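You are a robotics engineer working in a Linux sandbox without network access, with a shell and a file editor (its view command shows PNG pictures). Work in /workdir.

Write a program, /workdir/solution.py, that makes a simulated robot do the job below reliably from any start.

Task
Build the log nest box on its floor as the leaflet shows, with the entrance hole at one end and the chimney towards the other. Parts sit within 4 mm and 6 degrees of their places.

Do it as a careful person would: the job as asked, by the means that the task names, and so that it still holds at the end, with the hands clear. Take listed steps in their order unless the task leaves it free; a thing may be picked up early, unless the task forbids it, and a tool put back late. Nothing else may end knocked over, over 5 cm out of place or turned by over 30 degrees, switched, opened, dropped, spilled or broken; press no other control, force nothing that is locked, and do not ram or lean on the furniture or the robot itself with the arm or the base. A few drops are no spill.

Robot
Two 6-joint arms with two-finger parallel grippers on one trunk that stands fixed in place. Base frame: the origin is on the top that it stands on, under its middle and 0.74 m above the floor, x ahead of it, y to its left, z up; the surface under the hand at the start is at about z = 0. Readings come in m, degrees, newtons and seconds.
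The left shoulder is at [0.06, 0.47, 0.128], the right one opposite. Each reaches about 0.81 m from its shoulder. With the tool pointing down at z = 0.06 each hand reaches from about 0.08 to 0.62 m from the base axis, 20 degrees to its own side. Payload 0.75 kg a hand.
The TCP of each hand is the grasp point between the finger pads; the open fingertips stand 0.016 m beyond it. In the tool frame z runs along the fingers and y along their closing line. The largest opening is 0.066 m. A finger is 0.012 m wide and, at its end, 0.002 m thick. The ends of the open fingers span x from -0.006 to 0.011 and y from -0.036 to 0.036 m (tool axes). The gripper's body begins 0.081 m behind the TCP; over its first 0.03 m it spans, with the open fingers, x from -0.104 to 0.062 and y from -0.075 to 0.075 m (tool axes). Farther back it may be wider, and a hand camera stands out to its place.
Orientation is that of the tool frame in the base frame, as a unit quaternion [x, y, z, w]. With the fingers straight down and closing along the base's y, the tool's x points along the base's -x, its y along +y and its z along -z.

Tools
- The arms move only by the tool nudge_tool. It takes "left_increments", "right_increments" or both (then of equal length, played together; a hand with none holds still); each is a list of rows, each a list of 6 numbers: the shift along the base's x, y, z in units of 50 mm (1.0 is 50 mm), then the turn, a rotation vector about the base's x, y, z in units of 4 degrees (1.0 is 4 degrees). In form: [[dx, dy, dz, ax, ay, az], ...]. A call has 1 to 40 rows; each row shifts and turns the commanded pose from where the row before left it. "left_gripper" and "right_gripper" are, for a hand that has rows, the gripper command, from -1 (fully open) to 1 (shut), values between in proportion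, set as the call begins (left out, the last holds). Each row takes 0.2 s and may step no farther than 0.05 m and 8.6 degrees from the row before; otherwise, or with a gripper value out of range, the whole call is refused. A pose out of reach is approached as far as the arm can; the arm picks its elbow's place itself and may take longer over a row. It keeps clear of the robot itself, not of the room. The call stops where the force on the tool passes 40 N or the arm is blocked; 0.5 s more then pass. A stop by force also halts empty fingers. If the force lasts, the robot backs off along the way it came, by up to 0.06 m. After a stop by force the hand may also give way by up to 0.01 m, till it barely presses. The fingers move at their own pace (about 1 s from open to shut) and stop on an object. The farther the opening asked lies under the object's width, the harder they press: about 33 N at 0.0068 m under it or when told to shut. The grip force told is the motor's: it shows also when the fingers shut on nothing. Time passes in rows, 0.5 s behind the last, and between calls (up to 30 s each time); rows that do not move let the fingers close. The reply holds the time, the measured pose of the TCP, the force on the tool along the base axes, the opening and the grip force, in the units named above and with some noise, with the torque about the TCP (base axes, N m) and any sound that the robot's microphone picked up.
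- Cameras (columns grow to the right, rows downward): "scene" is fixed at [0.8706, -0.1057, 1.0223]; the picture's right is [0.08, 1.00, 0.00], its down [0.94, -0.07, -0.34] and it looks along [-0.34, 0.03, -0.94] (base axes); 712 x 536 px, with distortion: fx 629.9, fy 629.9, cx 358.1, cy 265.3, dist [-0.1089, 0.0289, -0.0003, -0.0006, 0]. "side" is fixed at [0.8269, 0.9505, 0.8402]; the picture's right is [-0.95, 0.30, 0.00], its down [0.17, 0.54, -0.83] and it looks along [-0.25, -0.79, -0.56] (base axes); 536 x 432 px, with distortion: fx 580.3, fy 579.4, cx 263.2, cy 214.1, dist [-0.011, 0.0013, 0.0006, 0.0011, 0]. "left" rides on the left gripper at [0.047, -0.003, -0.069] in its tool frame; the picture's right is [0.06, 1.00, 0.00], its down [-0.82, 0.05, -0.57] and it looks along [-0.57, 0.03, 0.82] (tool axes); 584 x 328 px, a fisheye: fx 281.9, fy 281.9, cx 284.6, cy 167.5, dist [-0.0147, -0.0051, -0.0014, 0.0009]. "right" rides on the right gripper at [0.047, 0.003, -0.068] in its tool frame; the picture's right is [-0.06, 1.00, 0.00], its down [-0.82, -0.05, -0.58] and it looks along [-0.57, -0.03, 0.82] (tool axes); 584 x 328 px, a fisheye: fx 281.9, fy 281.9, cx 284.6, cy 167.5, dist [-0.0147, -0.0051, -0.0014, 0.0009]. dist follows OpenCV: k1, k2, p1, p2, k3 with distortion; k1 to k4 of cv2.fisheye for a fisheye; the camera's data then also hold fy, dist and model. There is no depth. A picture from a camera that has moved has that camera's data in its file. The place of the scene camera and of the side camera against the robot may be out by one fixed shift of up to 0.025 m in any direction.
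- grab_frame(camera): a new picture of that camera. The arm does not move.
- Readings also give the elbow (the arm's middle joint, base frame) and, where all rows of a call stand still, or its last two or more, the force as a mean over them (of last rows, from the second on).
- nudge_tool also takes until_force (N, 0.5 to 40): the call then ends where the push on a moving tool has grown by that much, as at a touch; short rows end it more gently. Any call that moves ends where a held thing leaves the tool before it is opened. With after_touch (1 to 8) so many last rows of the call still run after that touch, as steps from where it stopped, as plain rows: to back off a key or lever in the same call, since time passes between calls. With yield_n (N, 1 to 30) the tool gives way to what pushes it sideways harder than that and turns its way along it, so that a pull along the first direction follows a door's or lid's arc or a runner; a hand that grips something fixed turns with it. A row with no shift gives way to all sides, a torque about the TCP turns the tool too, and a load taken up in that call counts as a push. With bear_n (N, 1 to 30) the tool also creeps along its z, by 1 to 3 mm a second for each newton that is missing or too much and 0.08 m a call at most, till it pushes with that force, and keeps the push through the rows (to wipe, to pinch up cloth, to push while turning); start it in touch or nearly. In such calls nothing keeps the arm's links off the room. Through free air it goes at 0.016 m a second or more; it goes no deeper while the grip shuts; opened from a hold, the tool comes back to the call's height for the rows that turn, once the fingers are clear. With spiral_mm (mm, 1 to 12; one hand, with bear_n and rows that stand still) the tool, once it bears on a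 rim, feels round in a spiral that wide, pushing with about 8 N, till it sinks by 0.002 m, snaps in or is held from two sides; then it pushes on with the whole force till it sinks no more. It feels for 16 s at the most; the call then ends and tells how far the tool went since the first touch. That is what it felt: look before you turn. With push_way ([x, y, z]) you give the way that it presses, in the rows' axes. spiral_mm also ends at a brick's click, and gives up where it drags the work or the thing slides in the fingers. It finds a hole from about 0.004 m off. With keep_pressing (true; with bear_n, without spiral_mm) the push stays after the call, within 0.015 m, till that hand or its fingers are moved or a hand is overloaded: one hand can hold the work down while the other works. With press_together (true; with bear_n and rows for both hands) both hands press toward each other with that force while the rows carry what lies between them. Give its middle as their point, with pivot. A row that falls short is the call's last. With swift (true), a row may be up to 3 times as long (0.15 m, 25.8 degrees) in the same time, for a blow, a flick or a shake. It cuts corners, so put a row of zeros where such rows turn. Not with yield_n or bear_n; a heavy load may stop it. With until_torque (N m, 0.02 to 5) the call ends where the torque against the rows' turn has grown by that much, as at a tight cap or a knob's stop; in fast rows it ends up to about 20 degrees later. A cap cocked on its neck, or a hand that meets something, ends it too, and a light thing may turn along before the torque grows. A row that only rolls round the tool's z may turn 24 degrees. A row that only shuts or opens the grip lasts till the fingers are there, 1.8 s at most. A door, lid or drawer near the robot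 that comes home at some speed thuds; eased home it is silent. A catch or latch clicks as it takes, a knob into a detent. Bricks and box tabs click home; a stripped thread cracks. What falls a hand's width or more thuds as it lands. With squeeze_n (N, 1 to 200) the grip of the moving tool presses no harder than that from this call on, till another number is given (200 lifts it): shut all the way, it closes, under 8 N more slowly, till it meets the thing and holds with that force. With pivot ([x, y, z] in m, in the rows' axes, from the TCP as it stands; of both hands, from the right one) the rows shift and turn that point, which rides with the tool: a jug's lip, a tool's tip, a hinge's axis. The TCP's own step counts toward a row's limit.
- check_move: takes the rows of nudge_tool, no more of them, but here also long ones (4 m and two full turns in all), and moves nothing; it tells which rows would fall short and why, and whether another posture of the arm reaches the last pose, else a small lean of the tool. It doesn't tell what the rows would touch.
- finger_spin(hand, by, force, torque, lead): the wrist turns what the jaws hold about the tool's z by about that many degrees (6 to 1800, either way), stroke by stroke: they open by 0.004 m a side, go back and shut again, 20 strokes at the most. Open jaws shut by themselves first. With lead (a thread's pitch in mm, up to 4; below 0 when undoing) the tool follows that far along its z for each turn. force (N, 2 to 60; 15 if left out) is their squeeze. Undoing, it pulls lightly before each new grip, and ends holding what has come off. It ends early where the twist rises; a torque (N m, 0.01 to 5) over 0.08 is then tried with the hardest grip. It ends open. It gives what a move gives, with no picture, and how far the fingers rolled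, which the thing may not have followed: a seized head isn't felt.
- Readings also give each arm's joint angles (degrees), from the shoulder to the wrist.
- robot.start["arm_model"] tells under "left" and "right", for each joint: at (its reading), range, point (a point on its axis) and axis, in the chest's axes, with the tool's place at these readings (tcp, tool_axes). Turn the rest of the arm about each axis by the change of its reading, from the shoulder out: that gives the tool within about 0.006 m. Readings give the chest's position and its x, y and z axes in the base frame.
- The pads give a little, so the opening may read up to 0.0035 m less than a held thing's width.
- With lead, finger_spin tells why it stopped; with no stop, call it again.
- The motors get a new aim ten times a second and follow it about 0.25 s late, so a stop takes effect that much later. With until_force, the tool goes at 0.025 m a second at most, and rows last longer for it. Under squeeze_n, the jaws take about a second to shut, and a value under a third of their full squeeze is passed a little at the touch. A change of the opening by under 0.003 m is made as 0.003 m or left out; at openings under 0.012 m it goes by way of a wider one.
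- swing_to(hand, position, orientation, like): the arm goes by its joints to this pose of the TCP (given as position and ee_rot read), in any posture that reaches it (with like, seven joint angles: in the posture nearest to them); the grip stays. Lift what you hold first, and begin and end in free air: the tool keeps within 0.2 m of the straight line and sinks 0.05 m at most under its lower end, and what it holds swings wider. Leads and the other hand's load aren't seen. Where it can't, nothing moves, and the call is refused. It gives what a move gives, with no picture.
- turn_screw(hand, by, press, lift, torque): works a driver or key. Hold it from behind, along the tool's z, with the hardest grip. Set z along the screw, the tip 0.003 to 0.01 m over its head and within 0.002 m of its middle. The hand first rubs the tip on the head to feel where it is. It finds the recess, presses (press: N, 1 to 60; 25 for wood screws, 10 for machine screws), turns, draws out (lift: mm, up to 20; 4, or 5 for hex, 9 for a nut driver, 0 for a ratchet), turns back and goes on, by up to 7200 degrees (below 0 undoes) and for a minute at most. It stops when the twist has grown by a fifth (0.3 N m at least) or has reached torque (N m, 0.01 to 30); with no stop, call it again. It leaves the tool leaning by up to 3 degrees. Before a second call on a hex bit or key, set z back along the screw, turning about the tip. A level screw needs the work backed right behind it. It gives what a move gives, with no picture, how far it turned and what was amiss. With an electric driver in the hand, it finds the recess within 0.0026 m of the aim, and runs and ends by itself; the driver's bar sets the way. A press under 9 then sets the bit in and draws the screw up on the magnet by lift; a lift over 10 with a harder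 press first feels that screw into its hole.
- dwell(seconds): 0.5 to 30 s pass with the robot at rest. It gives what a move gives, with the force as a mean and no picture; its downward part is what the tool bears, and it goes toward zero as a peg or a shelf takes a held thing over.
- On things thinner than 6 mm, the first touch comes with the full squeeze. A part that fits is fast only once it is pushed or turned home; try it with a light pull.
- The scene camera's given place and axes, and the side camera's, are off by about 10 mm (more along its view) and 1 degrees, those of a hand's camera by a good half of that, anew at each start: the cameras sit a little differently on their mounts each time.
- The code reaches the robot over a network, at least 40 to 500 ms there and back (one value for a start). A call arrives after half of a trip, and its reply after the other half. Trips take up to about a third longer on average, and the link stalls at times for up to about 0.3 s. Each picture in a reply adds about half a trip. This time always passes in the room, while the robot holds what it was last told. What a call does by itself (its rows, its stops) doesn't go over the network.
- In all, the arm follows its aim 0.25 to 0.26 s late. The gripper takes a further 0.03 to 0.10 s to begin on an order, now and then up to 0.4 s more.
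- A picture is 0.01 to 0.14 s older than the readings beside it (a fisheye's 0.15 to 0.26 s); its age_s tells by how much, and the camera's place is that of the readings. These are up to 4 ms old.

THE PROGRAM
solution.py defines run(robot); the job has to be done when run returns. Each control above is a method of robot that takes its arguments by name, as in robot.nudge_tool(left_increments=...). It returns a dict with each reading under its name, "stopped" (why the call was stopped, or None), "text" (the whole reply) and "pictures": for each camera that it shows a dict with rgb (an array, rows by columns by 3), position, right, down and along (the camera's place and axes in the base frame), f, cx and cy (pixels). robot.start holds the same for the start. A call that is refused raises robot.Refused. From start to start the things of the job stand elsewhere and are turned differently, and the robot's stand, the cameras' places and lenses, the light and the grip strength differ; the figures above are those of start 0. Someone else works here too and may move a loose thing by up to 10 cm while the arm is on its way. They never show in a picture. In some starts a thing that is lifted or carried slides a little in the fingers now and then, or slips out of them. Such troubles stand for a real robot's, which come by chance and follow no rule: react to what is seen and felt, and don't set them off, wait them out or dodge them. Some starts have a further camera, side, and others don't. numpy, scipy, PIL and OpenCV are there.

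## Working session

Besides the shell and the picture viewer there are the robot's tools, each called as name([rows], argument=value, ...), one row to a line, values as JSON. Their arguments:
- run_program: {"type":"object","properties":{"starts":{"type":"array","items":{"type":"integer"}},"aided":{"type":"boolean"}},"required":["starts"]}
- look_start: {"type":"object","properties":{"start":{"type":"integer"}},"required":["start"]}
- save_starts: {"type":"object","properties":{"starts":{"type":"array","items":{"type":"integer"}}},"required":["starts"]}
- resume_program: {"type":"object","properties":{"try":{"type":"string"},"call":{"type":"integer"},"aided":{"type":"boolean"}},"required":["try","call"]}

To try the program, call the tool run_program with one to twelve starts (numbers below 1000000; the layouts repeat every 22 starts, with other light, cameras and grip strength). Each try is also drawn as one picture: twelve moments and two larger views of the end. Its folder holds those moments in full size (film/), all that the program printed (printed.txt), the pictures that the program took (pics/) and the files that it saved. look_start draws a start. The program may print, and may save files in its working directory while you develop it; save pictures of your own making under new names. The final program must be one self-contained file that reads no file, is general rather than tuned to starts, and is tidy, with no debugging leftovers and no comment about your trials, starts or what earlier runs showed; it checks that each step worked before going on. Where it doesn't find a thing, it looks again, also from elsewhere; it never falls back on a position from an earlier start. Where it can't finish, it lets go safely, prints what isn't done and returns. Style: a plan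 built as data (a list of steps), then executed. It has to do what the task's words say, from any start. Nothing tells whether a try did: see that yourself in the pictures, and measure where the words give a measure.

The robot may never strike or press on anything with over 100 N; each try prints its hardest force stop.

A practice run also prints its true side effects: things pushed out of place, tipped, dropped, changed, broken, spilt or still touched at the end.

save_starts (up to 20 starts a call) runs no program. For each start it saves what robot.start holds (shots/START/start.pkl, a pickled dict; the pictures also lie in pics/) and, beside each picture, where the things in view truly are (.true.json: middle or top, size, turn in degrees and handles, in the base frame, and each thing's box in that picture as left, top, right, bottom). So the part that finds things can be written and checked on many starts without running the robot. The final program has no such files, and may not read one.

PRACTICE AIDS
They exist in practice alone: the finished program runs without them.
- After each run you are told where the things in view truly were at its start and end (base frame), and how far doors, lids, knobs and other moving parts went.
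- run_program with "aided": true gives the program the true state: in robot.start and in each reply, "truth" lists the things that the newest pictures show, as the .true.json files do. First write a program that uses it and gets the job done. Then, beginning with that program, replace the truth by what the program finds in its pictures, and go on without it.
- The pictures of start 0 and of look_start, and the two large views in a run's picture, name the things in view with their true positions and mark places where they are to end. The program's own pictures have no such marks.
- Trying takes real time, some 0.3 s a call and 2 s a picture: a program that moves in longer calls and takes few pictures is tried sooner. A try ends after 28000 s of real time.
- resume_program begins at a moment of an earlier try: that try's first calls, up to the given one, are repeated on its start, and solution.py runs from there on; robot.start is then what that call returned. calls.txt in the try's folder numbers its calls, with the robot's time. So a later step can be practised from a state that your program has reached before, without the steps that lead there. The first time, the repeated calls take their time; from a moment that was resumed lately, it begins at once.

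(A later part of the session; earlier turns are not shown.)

View /workdir/v/a.png

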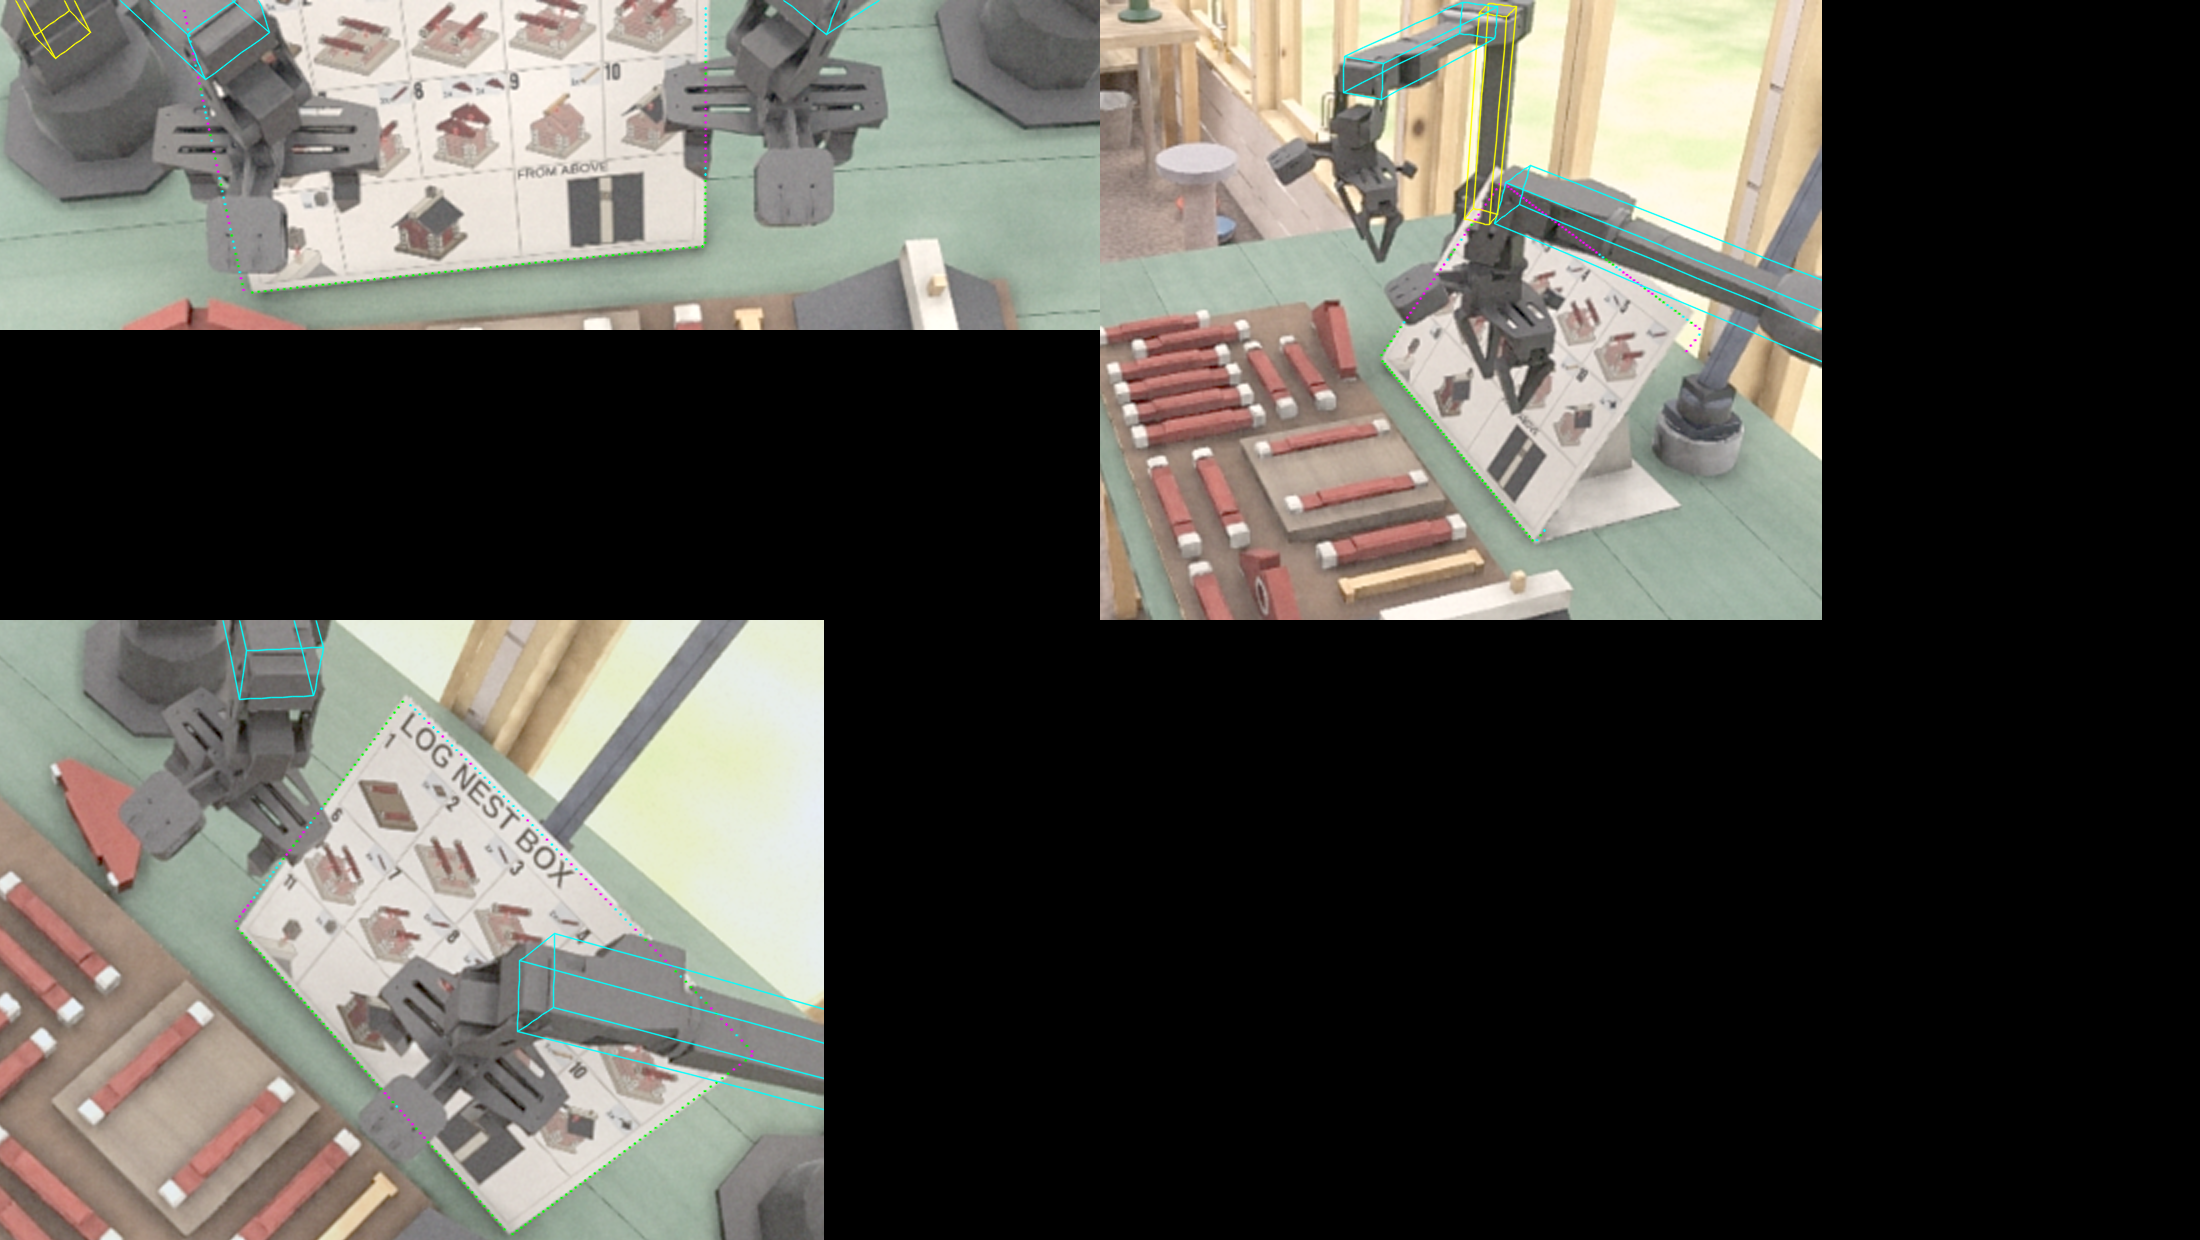

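```bash
cd /workdir; cat src/a_geometry.py src/b_shapes.py; cat dev/links.py
```

```text
import copy
import itertools
from dataclasses import dataclass, replace

import cv2
import numpy as np
from scipy.linalg import block_diag
from scipy.spatial import ConvexHull
from scipy.spatial.transform import Rotation

MM = 0.001
DEG = np.pi / 180


# ---------------------------------------------------------------- rigid poses (4 x 4 matrices)

def pose(position=(0, 0, 0), rotation=None):
    T = np.eye(4)
    T[:3, 3] = position
    if rotation is not None:
        T[:3, :3] = rotation
    return T


def turn(axis, degrees):
    """The pose that turns about the x, y or z axis."""
    i, j = {"x": (1, 2), "y": (2, 0), "z": (0, 1)}[axis]
    c, s = np.cos(degrees * DEG), np.sin(degrees * DEG)
    T = np.eye(4)
    T[i, i], T[i, j], T[j, i], T[j, j] = c, -s, s, c
    return T


def shift(x=0.0, y=0.0, z=0.0):
    return pose((x, y, z))


def inverse(T):
    return pose(-T[:3, :3].T @ T[:3, 3], T[:3, :3].T)


def apply(T, points):
    return points @ T[:3, :3].T + T[:3, 3]


def unit(v):
    return v / np.maximum(np.linalg.norm(v, axis=-1, keepdims=True), 1e-12)


def moved(T, step):
    """T after a shift and a turn about its own origin, both given in the base axes."""
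    return pose(T[:3, 3] + step[:3], cv2.Rodrigues(np.array(step[3:], float))[0] @ T[:3, :3])


def gap(T, origin):
    """The step for which moved(origin, step) is T."""
    rotation = Rotation.from_matrix(T[:3, :3] @ origin[:3, :3].T).as_rotvec()
    return np.concatenate([T[:3, 3] - origin[:3, 3], rotation])


def distance(T, other):
    """Metres and degrees between two poses."""
    step = gap(T, other)
    return np.linalg.norm(step[:3]), np.linalg.norm(step[3:]) / DEG


def heading(T):
    return np.arctan2(T[1, 0], T[0, 0]) / DEG


def cross_matrix(v):
    return np.array([[0, -v[2], v[1]], [v[2], 0, -v[0]], [-v[1], v[0], 0]])


def spread(mm, degrees, axes=np.eye(3)):
    """The covariance of a pose with these standard deviations along and about the axes."""
    scale = block_diag(axes, axes) * np.concatenate([np.ones(3) * mm * MM, np.ones(3) * degrees * DEG])
    return scale @ scale.T


def carried(lever):
    """Turns a small step of a body about one point into its step about the point that lies a lever away."""
    A = np.eye(6)
    A[:3, 3:] = -cross_matrix(lever)
    return A


def motions(centre, steps):
    """A stack of poses, one for each step about the centre."""
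    stack = np.tile(np.eye(4), (len(steps), 1, 1))
    stack[:, :3, :3] = Rotation.from_rotvec(steps[:, 3:]).as_matrix()
    stack[:, :3, 3] = centre - stack[:, :3, :3] @ centre + steps[:, :3]
    return stack


# ---------------------------------------------------------------- what the things look like (mm)

RED, WHITE, PLANK, BOARD, PINE, SLATE, STONE, BLACK, FINGER, ANY, HIDDEN = range(11)

# For each colour: log(R/G) and log(B/G), their spreads, and the range of G.
TINTS = np.array([
    (0.76, -0.11, 0.16, 0.10, 15, 130), (0.04, -0.04, 0.06, 0.06, 120, 400),
    (0.16, -0.165, 0.04, 0.06, 80, 190), (0.24, -0.19, 0.05, 0.06, 35, 120),
    (0.18, -0.32, 0.07, 0.07, 130, 400), (0.02, 0.02, 0.05, 0.05, 25, 110),
    (0.08, -0.07, 0.045, 0.05, 100, 200), (0.12, -0.12, 0.15, 0.15, 0, 60),
    (0.03, -0.03, 0.10, 0.10, 12, 100), (0, 0, 9, 9, 0, 400), (0, 0, 9, 9, 0, 400)])
BOARD_RGB = np.array([104.0, 81.0, 66.3])


def block(x0, x1, y0, y1, z0, z1):
    return np.array(list(itertools.product((x0, x1), (y0, y1), (z0, z1))), float)


def prism(outline, axis, *stations):
    """An outline, drawn in the two other axes, repeated at the stations along one axis."""
    return np.array([np.insert(np.array(corner, float), axis, at) for corner in outline for at in stations])


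def octagon(half_width, half_height, chamfer):
    corners = (half_width, half_height - chamfer), (half_width - chamfer, half_height)
    return [(a * i, b * j) for a, b in corners for i in (-1, 1) for j in (-1, 1)]


def circle(u, v, radius):
    return [(u + radius * np.cos(a), v + radius * np.sin(a)) for a in np.arange(16) * np.pi / 8]


def mirrored(pieces, axis):
    return [(colour, corners * np.where(np.arange(3) == axis, -1, 1)) for colour, corners in pieces]


def paired(pieces, axis):
    return pieces + mirrored(pieces, axis)


class Shape:
    """A rigid body of coloured convex pieces, with points along its edges and over its skin."""

    def __init__(self, pieces):
        planes, samples, skin = [], [], []
        for _, corners in pieces:
            hull = ConvexHull(corners * MM)
            faces = hull.equations
            planes.append(faces[np.unique(np.round(faces * (1, 1, 1, 100), 4) + 0.0, axis=0, return_index=True)[1]])
            for face, (triangle, neighbours) in enumerate(zip(hull.points[hull.simplices], hull.neighbors)):
                skin.append(self.cover(*triangle))
                for k, other in enumerate(neighbours):
                    if other > face and faces[face, :3] @ faces[other, :3] < 0.999:
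                        samples.append(self.trace(*np.delete(triangle, k, 0), faces[face, :3], faces[other, :3]))
        most = max(map(len, planes))
        self.planes = np.array([np.vstack([p] + [p[:1]] * (most - len(p))) for p in planes])
        axes = np.vstack([np.eye(3), -np.eye(3)])
        self.bounds = np.hstack([self.planes, [np.column_stack([axes, -(corners * MM @ axes.T).max(0)]) for _, corners in pieces]])
        self.colours = np.array([colour for colour, _ in pieces])
        self.points, self.tangents, self.front, self.back, rest = np.hsplit(np.vstack(samples), 5)
        self.count, self.inset = rest[:, 0].astype(int), rest[:, 1]
        skin = np.vstack([corners * MM for _, corners in pieces] + skin)
        self.low, self.high = skin.min(0), skin.max(0)
        cell = np.median(self.high - self.low) / 8 + 2 * MM
        self.skin = skin[np.unique(np.round(skin / cell), axis=0, return_index=True)[1]]
        self.corners = block(*np.column_stack([self.low, self.high]).ravel())

    @staticmethod
    def trace(a, b, front, back):
        length = np.linalg.norm(b - a)
        count = np.arange(max(1, int(length / MM)))
        share = (count + 0.5) / len(count)
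        same = np.tile(np.concatenate([unit(b - a), front, back]), (len(count), 1))
        return np.column_stack([a + share[:, None] * (b - a), same, count + 1, np.minimum(share, 1 - share) * length, share])

    @staticmethod
    def cover(a, b, c):
        steps = np.linspace(0, 1, min(40, 2 + int(max(np.linalg.norm(b - a), np.linalg.norm(c - a)) / (4 * MM))))
        u, v = (w.ravel() for w in np.meshgrid(steps, steps))
        return (a + u[:, None] * (b - a) + v[:, None] * (c - a))[u + v < 1.001]

    def cast(self, origin, rays):
        """The rays that come near the body, how far each goes to hit it, and the colour there."""
        with np.errstate(divide="ignore", invalid="ignore"):
            a, b = (self.low - origin) / rays, (self.high - origin) / rays
            near = np.flatnonzero(np.maximum(np.minimum(a, b).max(1), 0) <= np.maximum(a, b).min(1))
            slope = (rays[near] @ self.planes[..., :3].reshape(-1, 3).T).reshape(len(near), *self.planes.shape[:2])
            way = -(self.planes[..., :3] @ origin + self.planes[..., 3]) / slope
        enter, leave = np.where(slope <= 0, way, -np.inf).max(2), np.where(slope > 0, way, np.inf).min(2)
        enter = np.where((enter < leave) & (enter > 0), enter, np.inf)
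        return near, enter.min(1), self.colours[enter.argmin(1)]

    def clearance(self, points, most):
        """How near the points come to the body (below zero: inside it)."""
        points = points[((points > self.low - most) & (points < self.high + most)).all(1)]
        beyond = points @ self.bounds[..., :3].reshape(-1, 3).T + self.bounds[..., 3].ravel()
        return beyond.reshape(len(points), *self.bounds.shape[:2]).max(2).min(initial=most)


def make_shapes():
    section, end = octagon(10.8, 10.7, 2.9), octagon(10.1, 10.0, 2.5)
    log = [(RED, np.vstack([prism(section, 0, -43, 43), prism(end, 0, -44, 44)]))] + paired([
        (RED, block(43, 68, -10.8, 10.8, -6.3, 6.3)),
        (WHITE, np.vstack([prism(section, 0, 68, 82.3), prism(end, 0, 83)]))], 0)
    sills = paired([(colour, corners + (0, 56, 18)) for colour, corners in log], 1)
    gable = [(RED, block(-44, 44, -10.8, 10.8, 0, 5.5)), (RED, block(-9.2, 9.2, -10.8, 10.8, 5.5, 59.5))] + paired([
        (RED, prism([(9.2, 5.5), (83, 5.5), (83, 23.7), (9.2, 76.6)], 1, -10.8, 10.8)),
        (WHITE, block(68, 83, -10.8, 10.8, 0, 5.5))], 0)
    ring = [(WHITE, prism(circle(0, 33.4, 19.7), 1, -11.2, 11.2)), (ANY, prism(circle(0, 33.4, 13.5), 1, -11.3, 11.3))]
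    finger = [(FINGER, np.array([(8.2, 0, 16), (-2.4, 0, 16), (18.3, 6, -52), (20.7, 32.7, -52), (-27, 6.8, -52), (-27, 24, -52)])),
              (HIDDEN, prism(circle(15, -51, 12.5), 1, 10, 28)), (HIDDEN, block(-24, 19, 8, 28, -80, -50))]
    return {kind: Shape(pieces) for kind, pieces in {
        "board": [(BOARD, block(-169, 169, -439, 439, 0, 12))],
        "leaflet": [(WHITE, prism([(-2, 3), (-167, 240), (-168, 239), (-3, 2.5)], 1, -215, 215)),
                    (HIDDEN, prism([(-16, 0), (-167, 215), (-190, 0)], 1, -195, 195))],
        "floor": [(PLANK, block(-93.4, 93.4, -93.4, 93.4, 0, 17.6))] + sills,
        "log": log,
        "plain gable": gable,
        "entrance gable": gable + ring,
        "ridge pole": [(PINE, block(-69, 69, -7.6, 7.6, -7.6, 7.6))] + paired([(PINE, block(69, 77.3, -11.3, 11.3, -7.6, 7.6))], 0),
        "roof": [(WHITE, block(-90, 90, -14, 14, 69.8, 93.3)), (PINE, block(35.1, 45.3, -5.1, 5.1, 93.3, 112.1))] + paired([
            (SLATE, prism([(0, 66.8), (90.4, 0), (94.5, 5.5), (4.1, 72.3)], 0, -89.8, 89.8))], 1),
        "chimney": [(STONE, block(-12.7, 12.7, -12.7, 12.7, -18.3, 18.3)), (BLACK, block(-5.2, 5.2, -5.2, 5.2, -18.4, 18.4))],
        "finger": finger,
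        "other finger": mirrored(finger, 1),
        "palm": [(HIDDEN, corners) for corners in (
            block(-26, 26, -77, 77, -105, -71), block(42, 64, -12, 12, -92, -72),
            block(-106, -58, -23, 23, -140, -92), prism(circle(0, 0, 36), 2, -235, -105))],
        "table": [(ANY, block(-200, 900, -1000, 1000, -50, 0))],
        "base": [(HIDDEN, prism(circle(0, 0, 105), 2, -128, -100)), (HIDDEN, prism(circle(0, 0, 75), 2, -100, 30))],
        "link": [(HIDDEN, block(-35, 35, -40, 40, -35, 330))],
    }.items()}


SHAPES = make_shapes()


@dataclass(eq=False)
class Thing:
    kind: str
    T: np.ndarray
    doubt: np.ndarray = None

    @property
    def shape(self):
        return SHAPES[self.kind]

    @property
    def middle(self):
        return apply(self.T, (self.shape.low + self.shape.high) / 2)


def gripper(T, width):
    return [Thing("finger", T @ shift(y=width / 2)), Thing("other finger", T @ shift(y=-width / 2)), Thing("palm", T)]


def cast(things, origin, rays):
    """Depth, colour and number of the thing that each ray meets first. The table has the number -1."""
    with np.errstate(divide="ignore"):
        depth = np.where(rays[:, 2] < 0, -origin[2] / rays[:, 2], np.inf)
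    colour, owner = np.full(len(rays), ANY), np.full(len(rays), -1)
    for number, thing in enumerate(things):
        R = thing.T[:3, :3]
        near, way, tint = thing.shape.cast((origin - thing.T[:3, 3]) @ R, rays @ R)
        first = way < depth[near]
        depth[near[first]], colour[near[first]], owner[near[first]] = way[first], tint[first], number
    return depth, colour, owner


def clearance(these, those, most=40 * MM):
    """How near these things come to those, up to the most that matters. Below zero they overlap."""
    boxes = [[apply(thing.T, thing.shape.corners) for thing in group] for group in (these, those)]
    for (a, box), (b, other) in itertools.product(zip(these, boxes[0]), zip(those, boxes[1])):
        if most > 0 and (box.max(0) + most > other.min(0)).all() and (other.max(0) + most > box.min(0)).all():
            T = inverse(b.T) @ a.T
            most = b.shape.clearance(apply(T, a.shape.skin), most)
            most = a.shape.clearance(apply(inverse(T), b.shape.skin), most)
    return most
UP=[np.array([(x-z*.196,y,z) for x in(-15,15) for y in(-20,20) for z in(0,294)])]
FORE=[block(-20,20,-25,25,0,300)]
```

```bash
cd /workdir; cat src/c_views.py src/d_finding.py
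```

```text
# ---------------------------------------------------------------- pictures, and fitting poses to them

def likeness(rgb, colour):
    """From 0 to 1: how well pixels suit a colour."""
    red, green, blue = np.moveaxis(np.log(rgb + 4), -1, 0)
    a, b, spread_a, spread_b, dark, light = np.moveaxis(TINTS[colour], -1, 0)
    beyond = np.maximum(0, np.maximum(np.log(dark + 4) - green, green - np.log(light + 4)))
    misfit = ((red - green - a) / spread_a) ** 2 + ((blue - green - b) / spread_b) ** 2 + (beyond / 0.15) ** 2
    return (1 / (1 + misfit / 6) ** 2).astype(np.float32)


def sample(image, pixels):
    where = pixels.reshape(pixels.shape[0], -1, 2).astype(np.float32)
    values = cv2.remap(image, where, None, cv2.INTER_LINEAR, borderMode=cv2.BORDER_REPLICATE)
    return values.reshape(pixels.shape[:-1] + image.shape[2:])


def camera_pose(picture):
    axes = np.column_stack([picture["right"], picture["down"], picture["along"]])
    return pose(picture["position"], Rotation.from_matrix(axes).as_matrix())


class Outline:
    """Points where a picture should show a border between two colours."""

    def __init__(self, **columns):
        self.__dict__.update(columns)

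    def keep(self, chosen):
        return Outline(**{name: column[chosen] for name, column in self.__dict__.items()})


class View:
    """A picture with its lens, the camera's pose in the room, and the robot's parts that are in the way."""

    def __init__(self, picture, balance=1.0):
        self.image = (picture["rgb"] * balance).astype(np.float32)
        self.size = np.array(self.image.shape[1::-1])
        self.focal = np.array([picture["f"], picture.get("fy", picture["f"])])
        self.centre = np.array([picture["cx"], picture["cy"]])
        self.fisheye = picture.get("model") == "fisheye"
        self.lens = np.array(picture.get("dist", np.zeros(5)), float)
        self.T = camera_pose(picture)
        self.riding, self.screens, self.maps = [], [], {}

    def map(self, colour, blur=1.2):
        if (colour, blur) not in self.maps:
            self.maps[colour, blur] = cv2.GaussianBlur(likeness(self.image, colour), (0, 0), blur)
        return self.maps[colour, blur]

    def project(self, local):
        x, y, z = np.moveaxis(local, -1, 0)
        k = self.lens
        if self.fisheye:
            radius = np.maximum(np.hypot(x, y), 1e-9)
            angle = np.arctan2(radius, z)
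            scale = angle * np.polyval([*k[3::-1], 1], angle ** 2) / radius
            return np.stack([x * scale, y * scale], -1) * self.focal + self.centre
        x, y = x / np.maximum(z, MM), y / np.maximum(z, MM)
        r2 = np.minimum(x * x + y * y, 1.0)
        scale = 1 + r2 * (k[0] + r2 * (k[1] + r2 * k[4]))
        flat = [x * scale + 2 * k[2] * x * y + k[3] * (r2 + 2 * x * x), y * scale + k[2] * (r2 + 2 * y * y) + 2 * k[3] * x * y]
        return np.stack(flat, -1) * self.focal + self.centre

    def pixels(self, points):
        return self.project(apply(inverse(self.T), points))

    def holds(self, pixels):
        inside = ((pixels > 3) & (pixels < self.size - 4)).all(-1)
        return inside & (np.linalg.norm(pixels - self.centre, axis=-1) < 275) if self.fisheye else inside

    def rays(self, pixels):
        matrix = np.array([[self.focal[0], 0, self.centre[0]], [0, self.focal[1], self.centre[1]], [0, 0, 1]])
        undistort = cv2.fisheye.undistortPoints if self.fisheye else cv2.undistortPoints
        flat = undistort(np.array(pixels, float).reshape(-1, 1, 2), matrix, self.lens).reshape(-1, 2)
        return unit(np.column_stack([flat, np.ones(len(flat))])) @ self.T[:3, :3].T

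    def cast(self, things, rays):
        in_the_way = self.screens + [Thing(thing.kind, self.T @ thing.T) for thing in self.riding]
        return cast(things + in_the_way, self.T[:3, 3], rays)

    def render(self, things, low, high, stride):
        """A grid of pixels, and the colour and the number of the thing that each should show."""
        pixels = np.stack(np.meshgrid(*map(np.arange, low, high, (stride, stride))), -1)
        _, colour, owner = self.cast(things, self.rays(pixels))
        return pixels, np.where(self.holds(pixels), colour.reshape(pixels.shape[:2]), HIDDEN), owner.reshape(pixels.shape[:2])

    def outline(self, things, spacing=5, subjects=None, blind=(FINGER, HIDDEN)):
        eye, pixel = self.T[:3, 3], 1 / self.focal[0]
        parts = []
        for thing in subjects or things:
            shape, number = thing.shape, things.index(thing)
            towards = apply(inverse(thing.T), eye) - shape.points
            size = np.linalg.norm(towards, axis=1) * pixel
            stride = np.maximum(1, np.round(spacing * size / MM)).astype(int)
            k = np.flatnonzero(((shape.count + stride // 2) % stride == 0) & (shape.inset > 1.2 * size))
            k = k[((towards[k] * shape.front[k]).sum(1) > 0) | ((towards[k] * shape.back[k]).sum(1) > 0)]
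            parts.append((apply(thing.T, shape.points[k]), shape.tangents[k] @ thing.T[:3, :3].T, np.full(len(k), number)))
        point, tangent, owner = map(np.concatenate, zip(*parts))
        ray = unit(point - eye)
        line = Outline(point=point, tangent=tangent, owner=owner, ray=ray, depth=np.linalg.norm(point - eye, axis=1),
                       pixel=self.pixels(point), side=unit(np.cross(ray, tangent)) * pixel)
        line = line.keep(self.holds(line.pixel) & (ray @ self.T[:3, 2] > 0.3))

        def beside(step):
            found = self.cast(things, np.vstack([line.ray - step * line.side, line.ray + step * line.side]))
            return [column.reshape(2, -1) for column in found]

        depth, (line.before, line.after), owner = beside(0.02)
        in_shadow = (owner[0] != owner[1]) & (depth.max(0) < line.depth + 1.2 * MM)
        line = line.keep((depth.min(0) > line.depth - 0.7 * MM) & (line.before != line.after) & ~in_shadow
                         & ~np.isin(line.before, blind) & ~np.isin(line.after, blind))
        _, (before, after), _ = beside(2.5)
        line = line.keep((before == line.before) & (after == line.after))
        along = unit(self.pixels(line.point + 1e-5 * line.tangent) - line.pixel)
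        normal = along[:, ::-1] * (-1, 1)
        stretch = ((self.pixels(line.point + 0.01 * line.side * line.depth[:, None]) - line.pixel) * normal).sum(1) / 0.01
        line.normal = normal * np.sign(stretch)[:, None]
        line.pull = line.side * (np.abs(stretch) / line.depth / pixel ** 2)[:, None]
        return line

    def measure(self, line, reach):
        """How many pixels beside each point its border truly lies, and how far to trust that."""
        if not len(line.pixel):
            return np.zeros(0), np.zeros(0)
        steps = np.arange(-reach - 3, reach + 4)
        across = line.pixel[:, None] + steps[:, None] * line.normal[:, None]
        along = line.normal[:, None, ::-1] * (1, -1)
        profile = sum(sample(self.image, across + k * along) for k in (-1, 0, 1)) / 3
        before, after = (profile[:, :-6] + profile[:, 1:-5]) / 2, (profile[:, 5:-1] + profile[:, 6:]) / 2
        suits = 1.0
        for rgb, own, other in (before, line.before[:, None], line.after[:, None]), (after, line.after[:, None], line.before[:, None]):
            suits = suits * np.where(own == ANY, 1 - 0.9 * likeness(rgb, other), likeness(rgb, own))
        change = unit(after - before)
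        slope = profile[:, 2:] - profile[:, :-2]
        early, here, late = ((slope[:, k:k + 2 * reach + 1] * change).sum(2) for k in (1, 2, 3))
        score = np.sqrt(suits) * np.minimum(here / 40, 1) * ((here >= early) & (here > late) & (suits > 0.02))
        score = score * np.exp(-0.5 * (steps[3:-3] / (reach + 1)) ** 2)
        row, best = np.arange(len(score)), score.argmax(1)
        window = (profile[row[:, None], best[:, None] + np.arange(7)] * change[row, best][:, None]).sum(2)
        rise = np.maximum(np.diff(window, axis=1), 0) ** 2
        offset = best - reach + rise @ (np.arange(6) - 2.5) / (rise.sum(1) + 1e-6)
        return offset, np.minimum(1, 2.5 * score[row, best]) * (score[row, best] > 0.06)


@dataclass
class Tie:
    """What is known beforehand: the item's pose is near offset, taken from the base's pose if there is a base."""
    item: object
    offset: np.ndarray
    doubt: np.ndarray
    base: object = None

    def rows(self, columns):
        J = np.zeros((6, 6 * len(columns)))
        J[:, columns[self.item]] = np.eye(6)
        expected = self.offset if self.base is None else self.base.T @ self.offset
        if self.base in columns:
            J[:, columns[self.base]] = -np.eye(6)
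            J[:3, columns[self.base]][:, 3:] = cross_matrix(expected[:3, 3] - self.base.T[:3, 3])
        scale = np.linalg.inv(np.linalg.cholesky(self.doubt))
        return scale @ J, scale @ gap(expected, self.item.T)


@dataclass
class Support:
    """How many outline points a fit expected, how many it found, and the covariance that it leaves."""
    expected: int
    found: int
    doubt: np.ndarray

    @property
    def share(self):
        return self.found / (self.expected + 2)

    @property
    def good(self):
        return self.found >= 8 and self.share > 0.4

    @property
    def poor(self):
        return self.expected >= 15 and self.share < 0.33


def edge_rows(view, things, line, columns):
    """How the outline moves in the picture when the camera or a thing moves."""
    J = np.zeros((len(line.pixel), 6 * len(columns)))
    for item, own, sign in [(view, slice(None), -1)] + [(thing, line.owner == n, 1) for n, thing in enumerate(things)]:
        if item in columns:
            J[own, columns[item]] = sign * np.hstack([line.pull[own], np.cross(line.point[own] - item.T[:3, 3], line.pull[own])])
    return J


def solve(J, offset, trust, prior, wanted, reach):
    """The step that suits most of the measured offsets, its covariance, and which offsets it suits."""
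    step = np.zeros(J.shape[1])
    for tolerance in reach, reach / 2, max(reach / 4, 0.5), max(reach / 4, 0.5):
        weighted = J.T * (trust / (1 + ((offset - J @ step) / tolerance) ** 2))
        doubt = np.linalg.inv(weighted @ J + prior.T @ prior)
        step = doubt @ (weighted @ offset + prior.T @ wanted)
    return step, doubt, (trust > 0) & (np.abs(offset - J @ step) < 1.2)


def fit(views, things, ties, reaches, subjects=None):
    """Moves the tied cameras and things until their outlines lie on the borders in the pictures."""
    columns = {tie.item: slice(6 * n, 6 * n + 6) for n, tie in enumerate(ties)}
    for reach in reaches:
        lines = [view.outline(things, 5 if reach < 6 else 8, subjects) for view in views]
        offset, trust = map(np.concatenate, zip(*(view.measure(line, reach) for view, line in zip(views, lines))))
        J = np.vstack([edge_rows(view, things, line, columns) for view, line in zip(views, lines)])
        prior, wanted = map(np.concatenate, zip(*(tie.rows(columns) for tie in ties)))
        step, doubt, found = solve(J, offset, trust, prior, wanted, reach)
        for item, column in columns.items():
            item.T = moved(item.T, step[column])
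    owner = np.concatenate([line.owner for line in lines])
    source = np.repeat(np.arange(len(views)), [len(line.owner) for line in lines])
    return {item: Support(int((numbers == n).sum()), int(found[numbers == n].sum()), doubt[columns[item], columns[item]])
            for group, numbers in ((things, owner), (views, source)) for n, item in enumerate(group) if item in columns}


def best_motion(views, lines, colours, stack, blur):
    """The motion of the outlines after which the colours suit their own sides best and the opposite ones least."""
    score = np.zeros(len(stack))
    for view, line in zip(views, lines):
        line = line.keep(np.isin(line.before, colours) | np.isin(line.after, colours))
        line = line.keep(slice(None, None, 1 + len(line.pixel) // 150))
        pixels = view.pixels(line.point @ stack[:, :3, :3].transpose(0, 2, 1) + stack[:, None, :3, 3])
        for colour in colours:
            inward = (1 + blur) * line.normal * (1.0 * (line.after == colour) - (line.before == colour))[:, None]
            own = inward.any(1)
            if own.any():
                inside, outside = (sample(view.map(colour, blur), pixels[:, own] + k * inward[own]) for k in (1, -1))
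                score += (inside - outside).sum(1)
    return stack[score.argmax()]


def search(views, things, item, doubt, count):
    """Tries poses that the doubt allows for a camera or a thing, ever nearer to the best one so far."""
    random = np.random.default_rng(0)
    for scale, blur, number in (1.3, 3, count), (0.45, 2, count // 4), (0.15, 1.2, count // 4):
        steps = random.normal(size=(number, 6)) @ np.linalg.cholesky(doubt).T * scale
        steps[0] = 0
        stack = motions(item.T[:3, 3], steps)
        if item in views:
            item.T = inverse(best_motion([item], [item.outline(things, 9)], [RED, PINE, SLATE], stack, blur)) @ item.T
        else:
            colours = [colour for colour in set(item.shape.colours) if colour < ANY]
            item.T = best_motion(views, [view.outline(things, 5, [item]) for view in views], colours, stack, blur) @ item.T


def find_mount(shots, mount):
    """The camera's pose on its hand, from the fingers' outlines in pictures with known openings."""
    hand, views = shift(z=1), [view for view, _ in shots]

    def outlines(camera):
        for view, width in shots:
            view.T = camera
            yield view.outline(gripper(hand, width), 8, blind=(HIDDEN,))

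    shifts = np.array(list(itertools.product(*[np.arange(-16, 17, 2) * MM] * 3, [0], [0], [0])))
    camera = inverse(best_motion(views, list(outlines(hand @ mount)), [FINGER], motions(np.zeros(3), shifts), 2)) @ hand @ mount
    prior = np.linalg.inv(np.linalg.cholesky(spread(8, 0.7)))
    for reach in 6, 4, 3, 2, 2:
        lines = list(outlines(camera))
        offset, trust = map(np.concatenate, zip(*(view.measure(line, reach) for view, line in zip(views, lines))))
        J = np.vstack([edge_rows(view, [], line, {view: slice(6)}) for view, line in zip(views, lines)])
        camera = moved(camera, solve(J, offset, trust, prior, prior @ gap(hand @ mount, camera), reach)[0])
    return inverse(hand) @ camera


# ---------------------------------------------------------------- finding things in a picture

BOARD_TOP = 12 * MM
FEET = {"log": 0.8 * MM, "ridge pole": 0.4 * MM}
CELL = 3 * MM
AREA = np.stack(np.meshgrid(np.arange(0.06, 0.86, CELL), np.arange(-0.8, 0.8, CELL), indexing="ij"), -1)

# The ways in which each kind of thing can lie.
UPRIGHT, TIPPED = np.eye(4), turn("x", 90)
RESTS = {kind: [UPRIGHT] for kind in ("board", "leaflet", "floor", "roof")}
RESTS.update({kind: [UPRIGHT, TIPPED] for kind in ("log", "plain gable", "entrance gable", "ridge pole", "chimney")})


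def white_balance(rgb):
    """The gains that give the board, seen round the red parts, its usual colour."""
    rgb = cv2.blur(rgb.astype(np.float32), (3, 3))
    red = cv2.morphologyEx(np.uint8(rgb[..., 0] > 1.75 * rgb[..., 1] + 8), cv2.MORPH_OPEN, np.ones((4, 4)))
    away = cv2.distanceTransform(1 - red, cv2.DIST_L2, 3)
    around = rgb[(away > 6) & (away < 16)]
    around = around[(around[:, 0] > 1.08 * around[:, 1]) & (around[:, 0] < 1.6 * around[:, 1])]
    return BOARD_RGB / np.median(around, axis=0) if len(around) > 200 else np.ones(3)


def levelled(T):
    """The pose after the least turn that sets one of its axes upright."""
    axis = T[:3, np.abs(T[2, :3]).argmax()]
    return moved(T, [0, 0, 0, *np.cross(axis, (0, 0, np.sign(axis[2])))])


def lay(thing, board):
    """Lowers a thing on to the board or the table. Tells whether it is sure to lie level there."""
    corners = apply(thing.T, thing.shape.corners)
    on_board = np.zeros(9, bool)
    if board is not None:
        local = apply(inverse(board.T), np.vstack([corners, thing.middle]))
        on_board = (np.abs(local[:, :2]) < board.shape.high[:2]).all(1)
    thing.T = shift(z=BOARD_TOP * on_board[-1] + FEET.get(thing.kind, 0) - corners[:, 2].min()) @ thing.T
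    level = on_board.all() or not on_board.any() or thing.kind in ("floor", "leaflet")
    thing.doubt = spread((10, 10, 0.3), (0.15, 0.15, 5)) if level else spread((10, 10, 3), (2, 2, 5))
    return level


def probes(kind, rest):
    """Groups of points on a lying thing that show one colour, and groups beside it that lack its main colour."""
    thing = Thing(kind, rest)
    corners = apply(rest, thing.shape.corners)
    low, high = corners.min(0), corners.max(0)
    xs, ys = (np.linspace(a + 4 * MM, b - 4 * MM, int(np.clip((b - a) / (6 * MM), 3, 25)) | 1) for a, b in zip(low[:2], high[:2]))
    eye = np.array([0, 0, 100.0])
    rays = unit(np.array([(x, y, 0) for x in xs for y in ys]) - eye)
    depth, colours, owner = cast([thing], eye, rays)
    points = (eye + rays * depth[:, None] + (0, 0, BOARD_TOP * (kind not in ("board", "leaflet")) - low[2]))[owner == 0]
    colours = colours[owner == 0]
    groups = [(colour, True, points[(colours == colour) & ((points[:, 0] > 0) == half)])
              for colour in set(colours) if colour < ANY for half in (False, True)]
    for outward in np.vstack([np.eye(3)[:2], -np.eye(3)[:2]]):
        rim = points[points @ outward > (points @ outward).max() - MM]
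        groups.append((np.bincount(colours[colours < ANY]).argmax(), False, rim + outward * (12 * MM + (high - low).max() / 60)))
    most = 18 if (high - low).max() < 0.3 else 90
    return [(colour, shows, np.random.default_rng(0).permutation(group)[:most if shows else most // 3])
            for colour, shows, group in groups if len(group)]


def sightings(view, known, kind, rest, board):
    """Poses at which the colours that the known things leave unexplained suit this kind of thing, best first."""
    _, colour, owner = view.render(known, (0, 0), view.size, 2)
    taken = cv2.resize(np.float32((owner >= 0) & (colour != BOARD) | np.isin(colour, (FINGER, HIDDEN))), tuple(view.size))
    groups, margin, maps = probes(kind, rest), int(0.55 / CELL), {}

    def seen_from_above(colour, level):
        if (colour, level) not in maps:
            pixels = view.pixels(np.dstack([AREA, np.full(AREA.shape[:2], level * 6 * MM)]))
            free = (1 - sample(taken, pixels)) * view.holds(pixels)
            maps[colour, level] = np.pad(free * sample(view.map(colour), pixels) + (1 - free) * 0.2, margin, constant_values=0.2)
        return maps[colour, level]

    score, yaw = np.zeros((2, *AREA.shape[:2]), np.float32)
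    for degrees in range(-30, 31, 3) if kind == "leaflet" else range(-180, 180, 5):
        product = 1.0
        for colour, shows, points in groups:
            cells = np.round(apply(turn("z", degrees), points) / (CELL, CELL, 6 * MM)).astype(int) + (margin, margin, 0)
            mean = sum(seen_from_above(colour, k)[i:i + len(score), j:j + score.shape[1]] for i, j, k in cells) / len(cells)
            product *= mean if shows else 1 - 0.7 * mean
        yaw[product > score] = degrees
        score = np.maximum(score, product)
    score **= 1 / (len(groups) - 4)
    if board is not None:
        outside = (np.abs((AREA - board.T[:2, 3]) @ board.T[:2, :2]) - board.shape.high[:2]).max(2)
        score *= np.clip(1.2 - outside / 0.3, 0, 1)
    while score.max() > 0.15:
        i, j = np.unravel_index(score.argmax(), score.shape)
        yield score[i, j], shift(*AREA[i, j]) @ turn("z", yaw[i, j]) @ rest
        score[max(i - 6, 0):i + 7, max(j - 6, 0):j + 7] = 0


def refine(views, known, thing, board):
    """Fits a roughly placed thing to the pictures and tells how well they bear it out."""
    lay(thing, board)
    degrees = 0.7 / np.linalg.norm(thing.shape.high - thing.shape.low)
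    search(views, known + [thing], thing, spread((6, 6, 0.01), (0.01, 0.01, degrees)), 1200)
    lay(thing, board)
    return fit(views, known + [thing], [Tie(thing, thing.T, thing.doubt)], (3, 2, 2), [thing])[thing]


def find(view, known, kind, count, board, rests=(UPRIGHT,)):
    """Up to count things of a kind that the picture shows besides the known ones."""
    tried, found = [], []
    for rest in rests:
        own = []
        for score, T in sightings(view, known, kind, rest, board):
            if len(own) == count + 4:
                break
            if all(np.linalg.norm((other.T - T)[:2, 3]) > 30 * MM for share, _, other in own if share > 0.5):
                thing = Thing(kind, T)
                own.append((refine([view], known, thing, board).share, score, thing))
        tried += own
    for share, score, thing in sorted(tried, key=lambda entry: -entry[0] * entry[1]):
        core = apply(thing.T, 0.7 * thing.shape.skin) + 0.3 * thing.middle - 0.3 * thing.T[:3, 3]
        overlaps = any(other.shape.clearance(apply(inverse(other.T), core), MM) < -MM for other in known + found if other is not board)
        if share > 0.35 and len(found) < count and not overlaps:
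            found.append(thing)
    return found


def agreement(views, things, thing, colour):
    """How well the pixels where a thing should show a colour suit that colour."""
    values = [np.full(20, 0.3)]
    for view in views:
        box = view.pixels(apply(thing.T, thing.shape.corners))
        low, high = np.maximum(box.min(0), 0), np.minimum(box.max(0), view.size)
        if (high - low > 2).all():
            pixels, colours, owner = view.render(things, low, high, 1.5)
            values.append(sample(view.map(colour), pixels)[(colours == colour) & (owner == things.index(thing))])
    return np.concatenate(values).mean()
```

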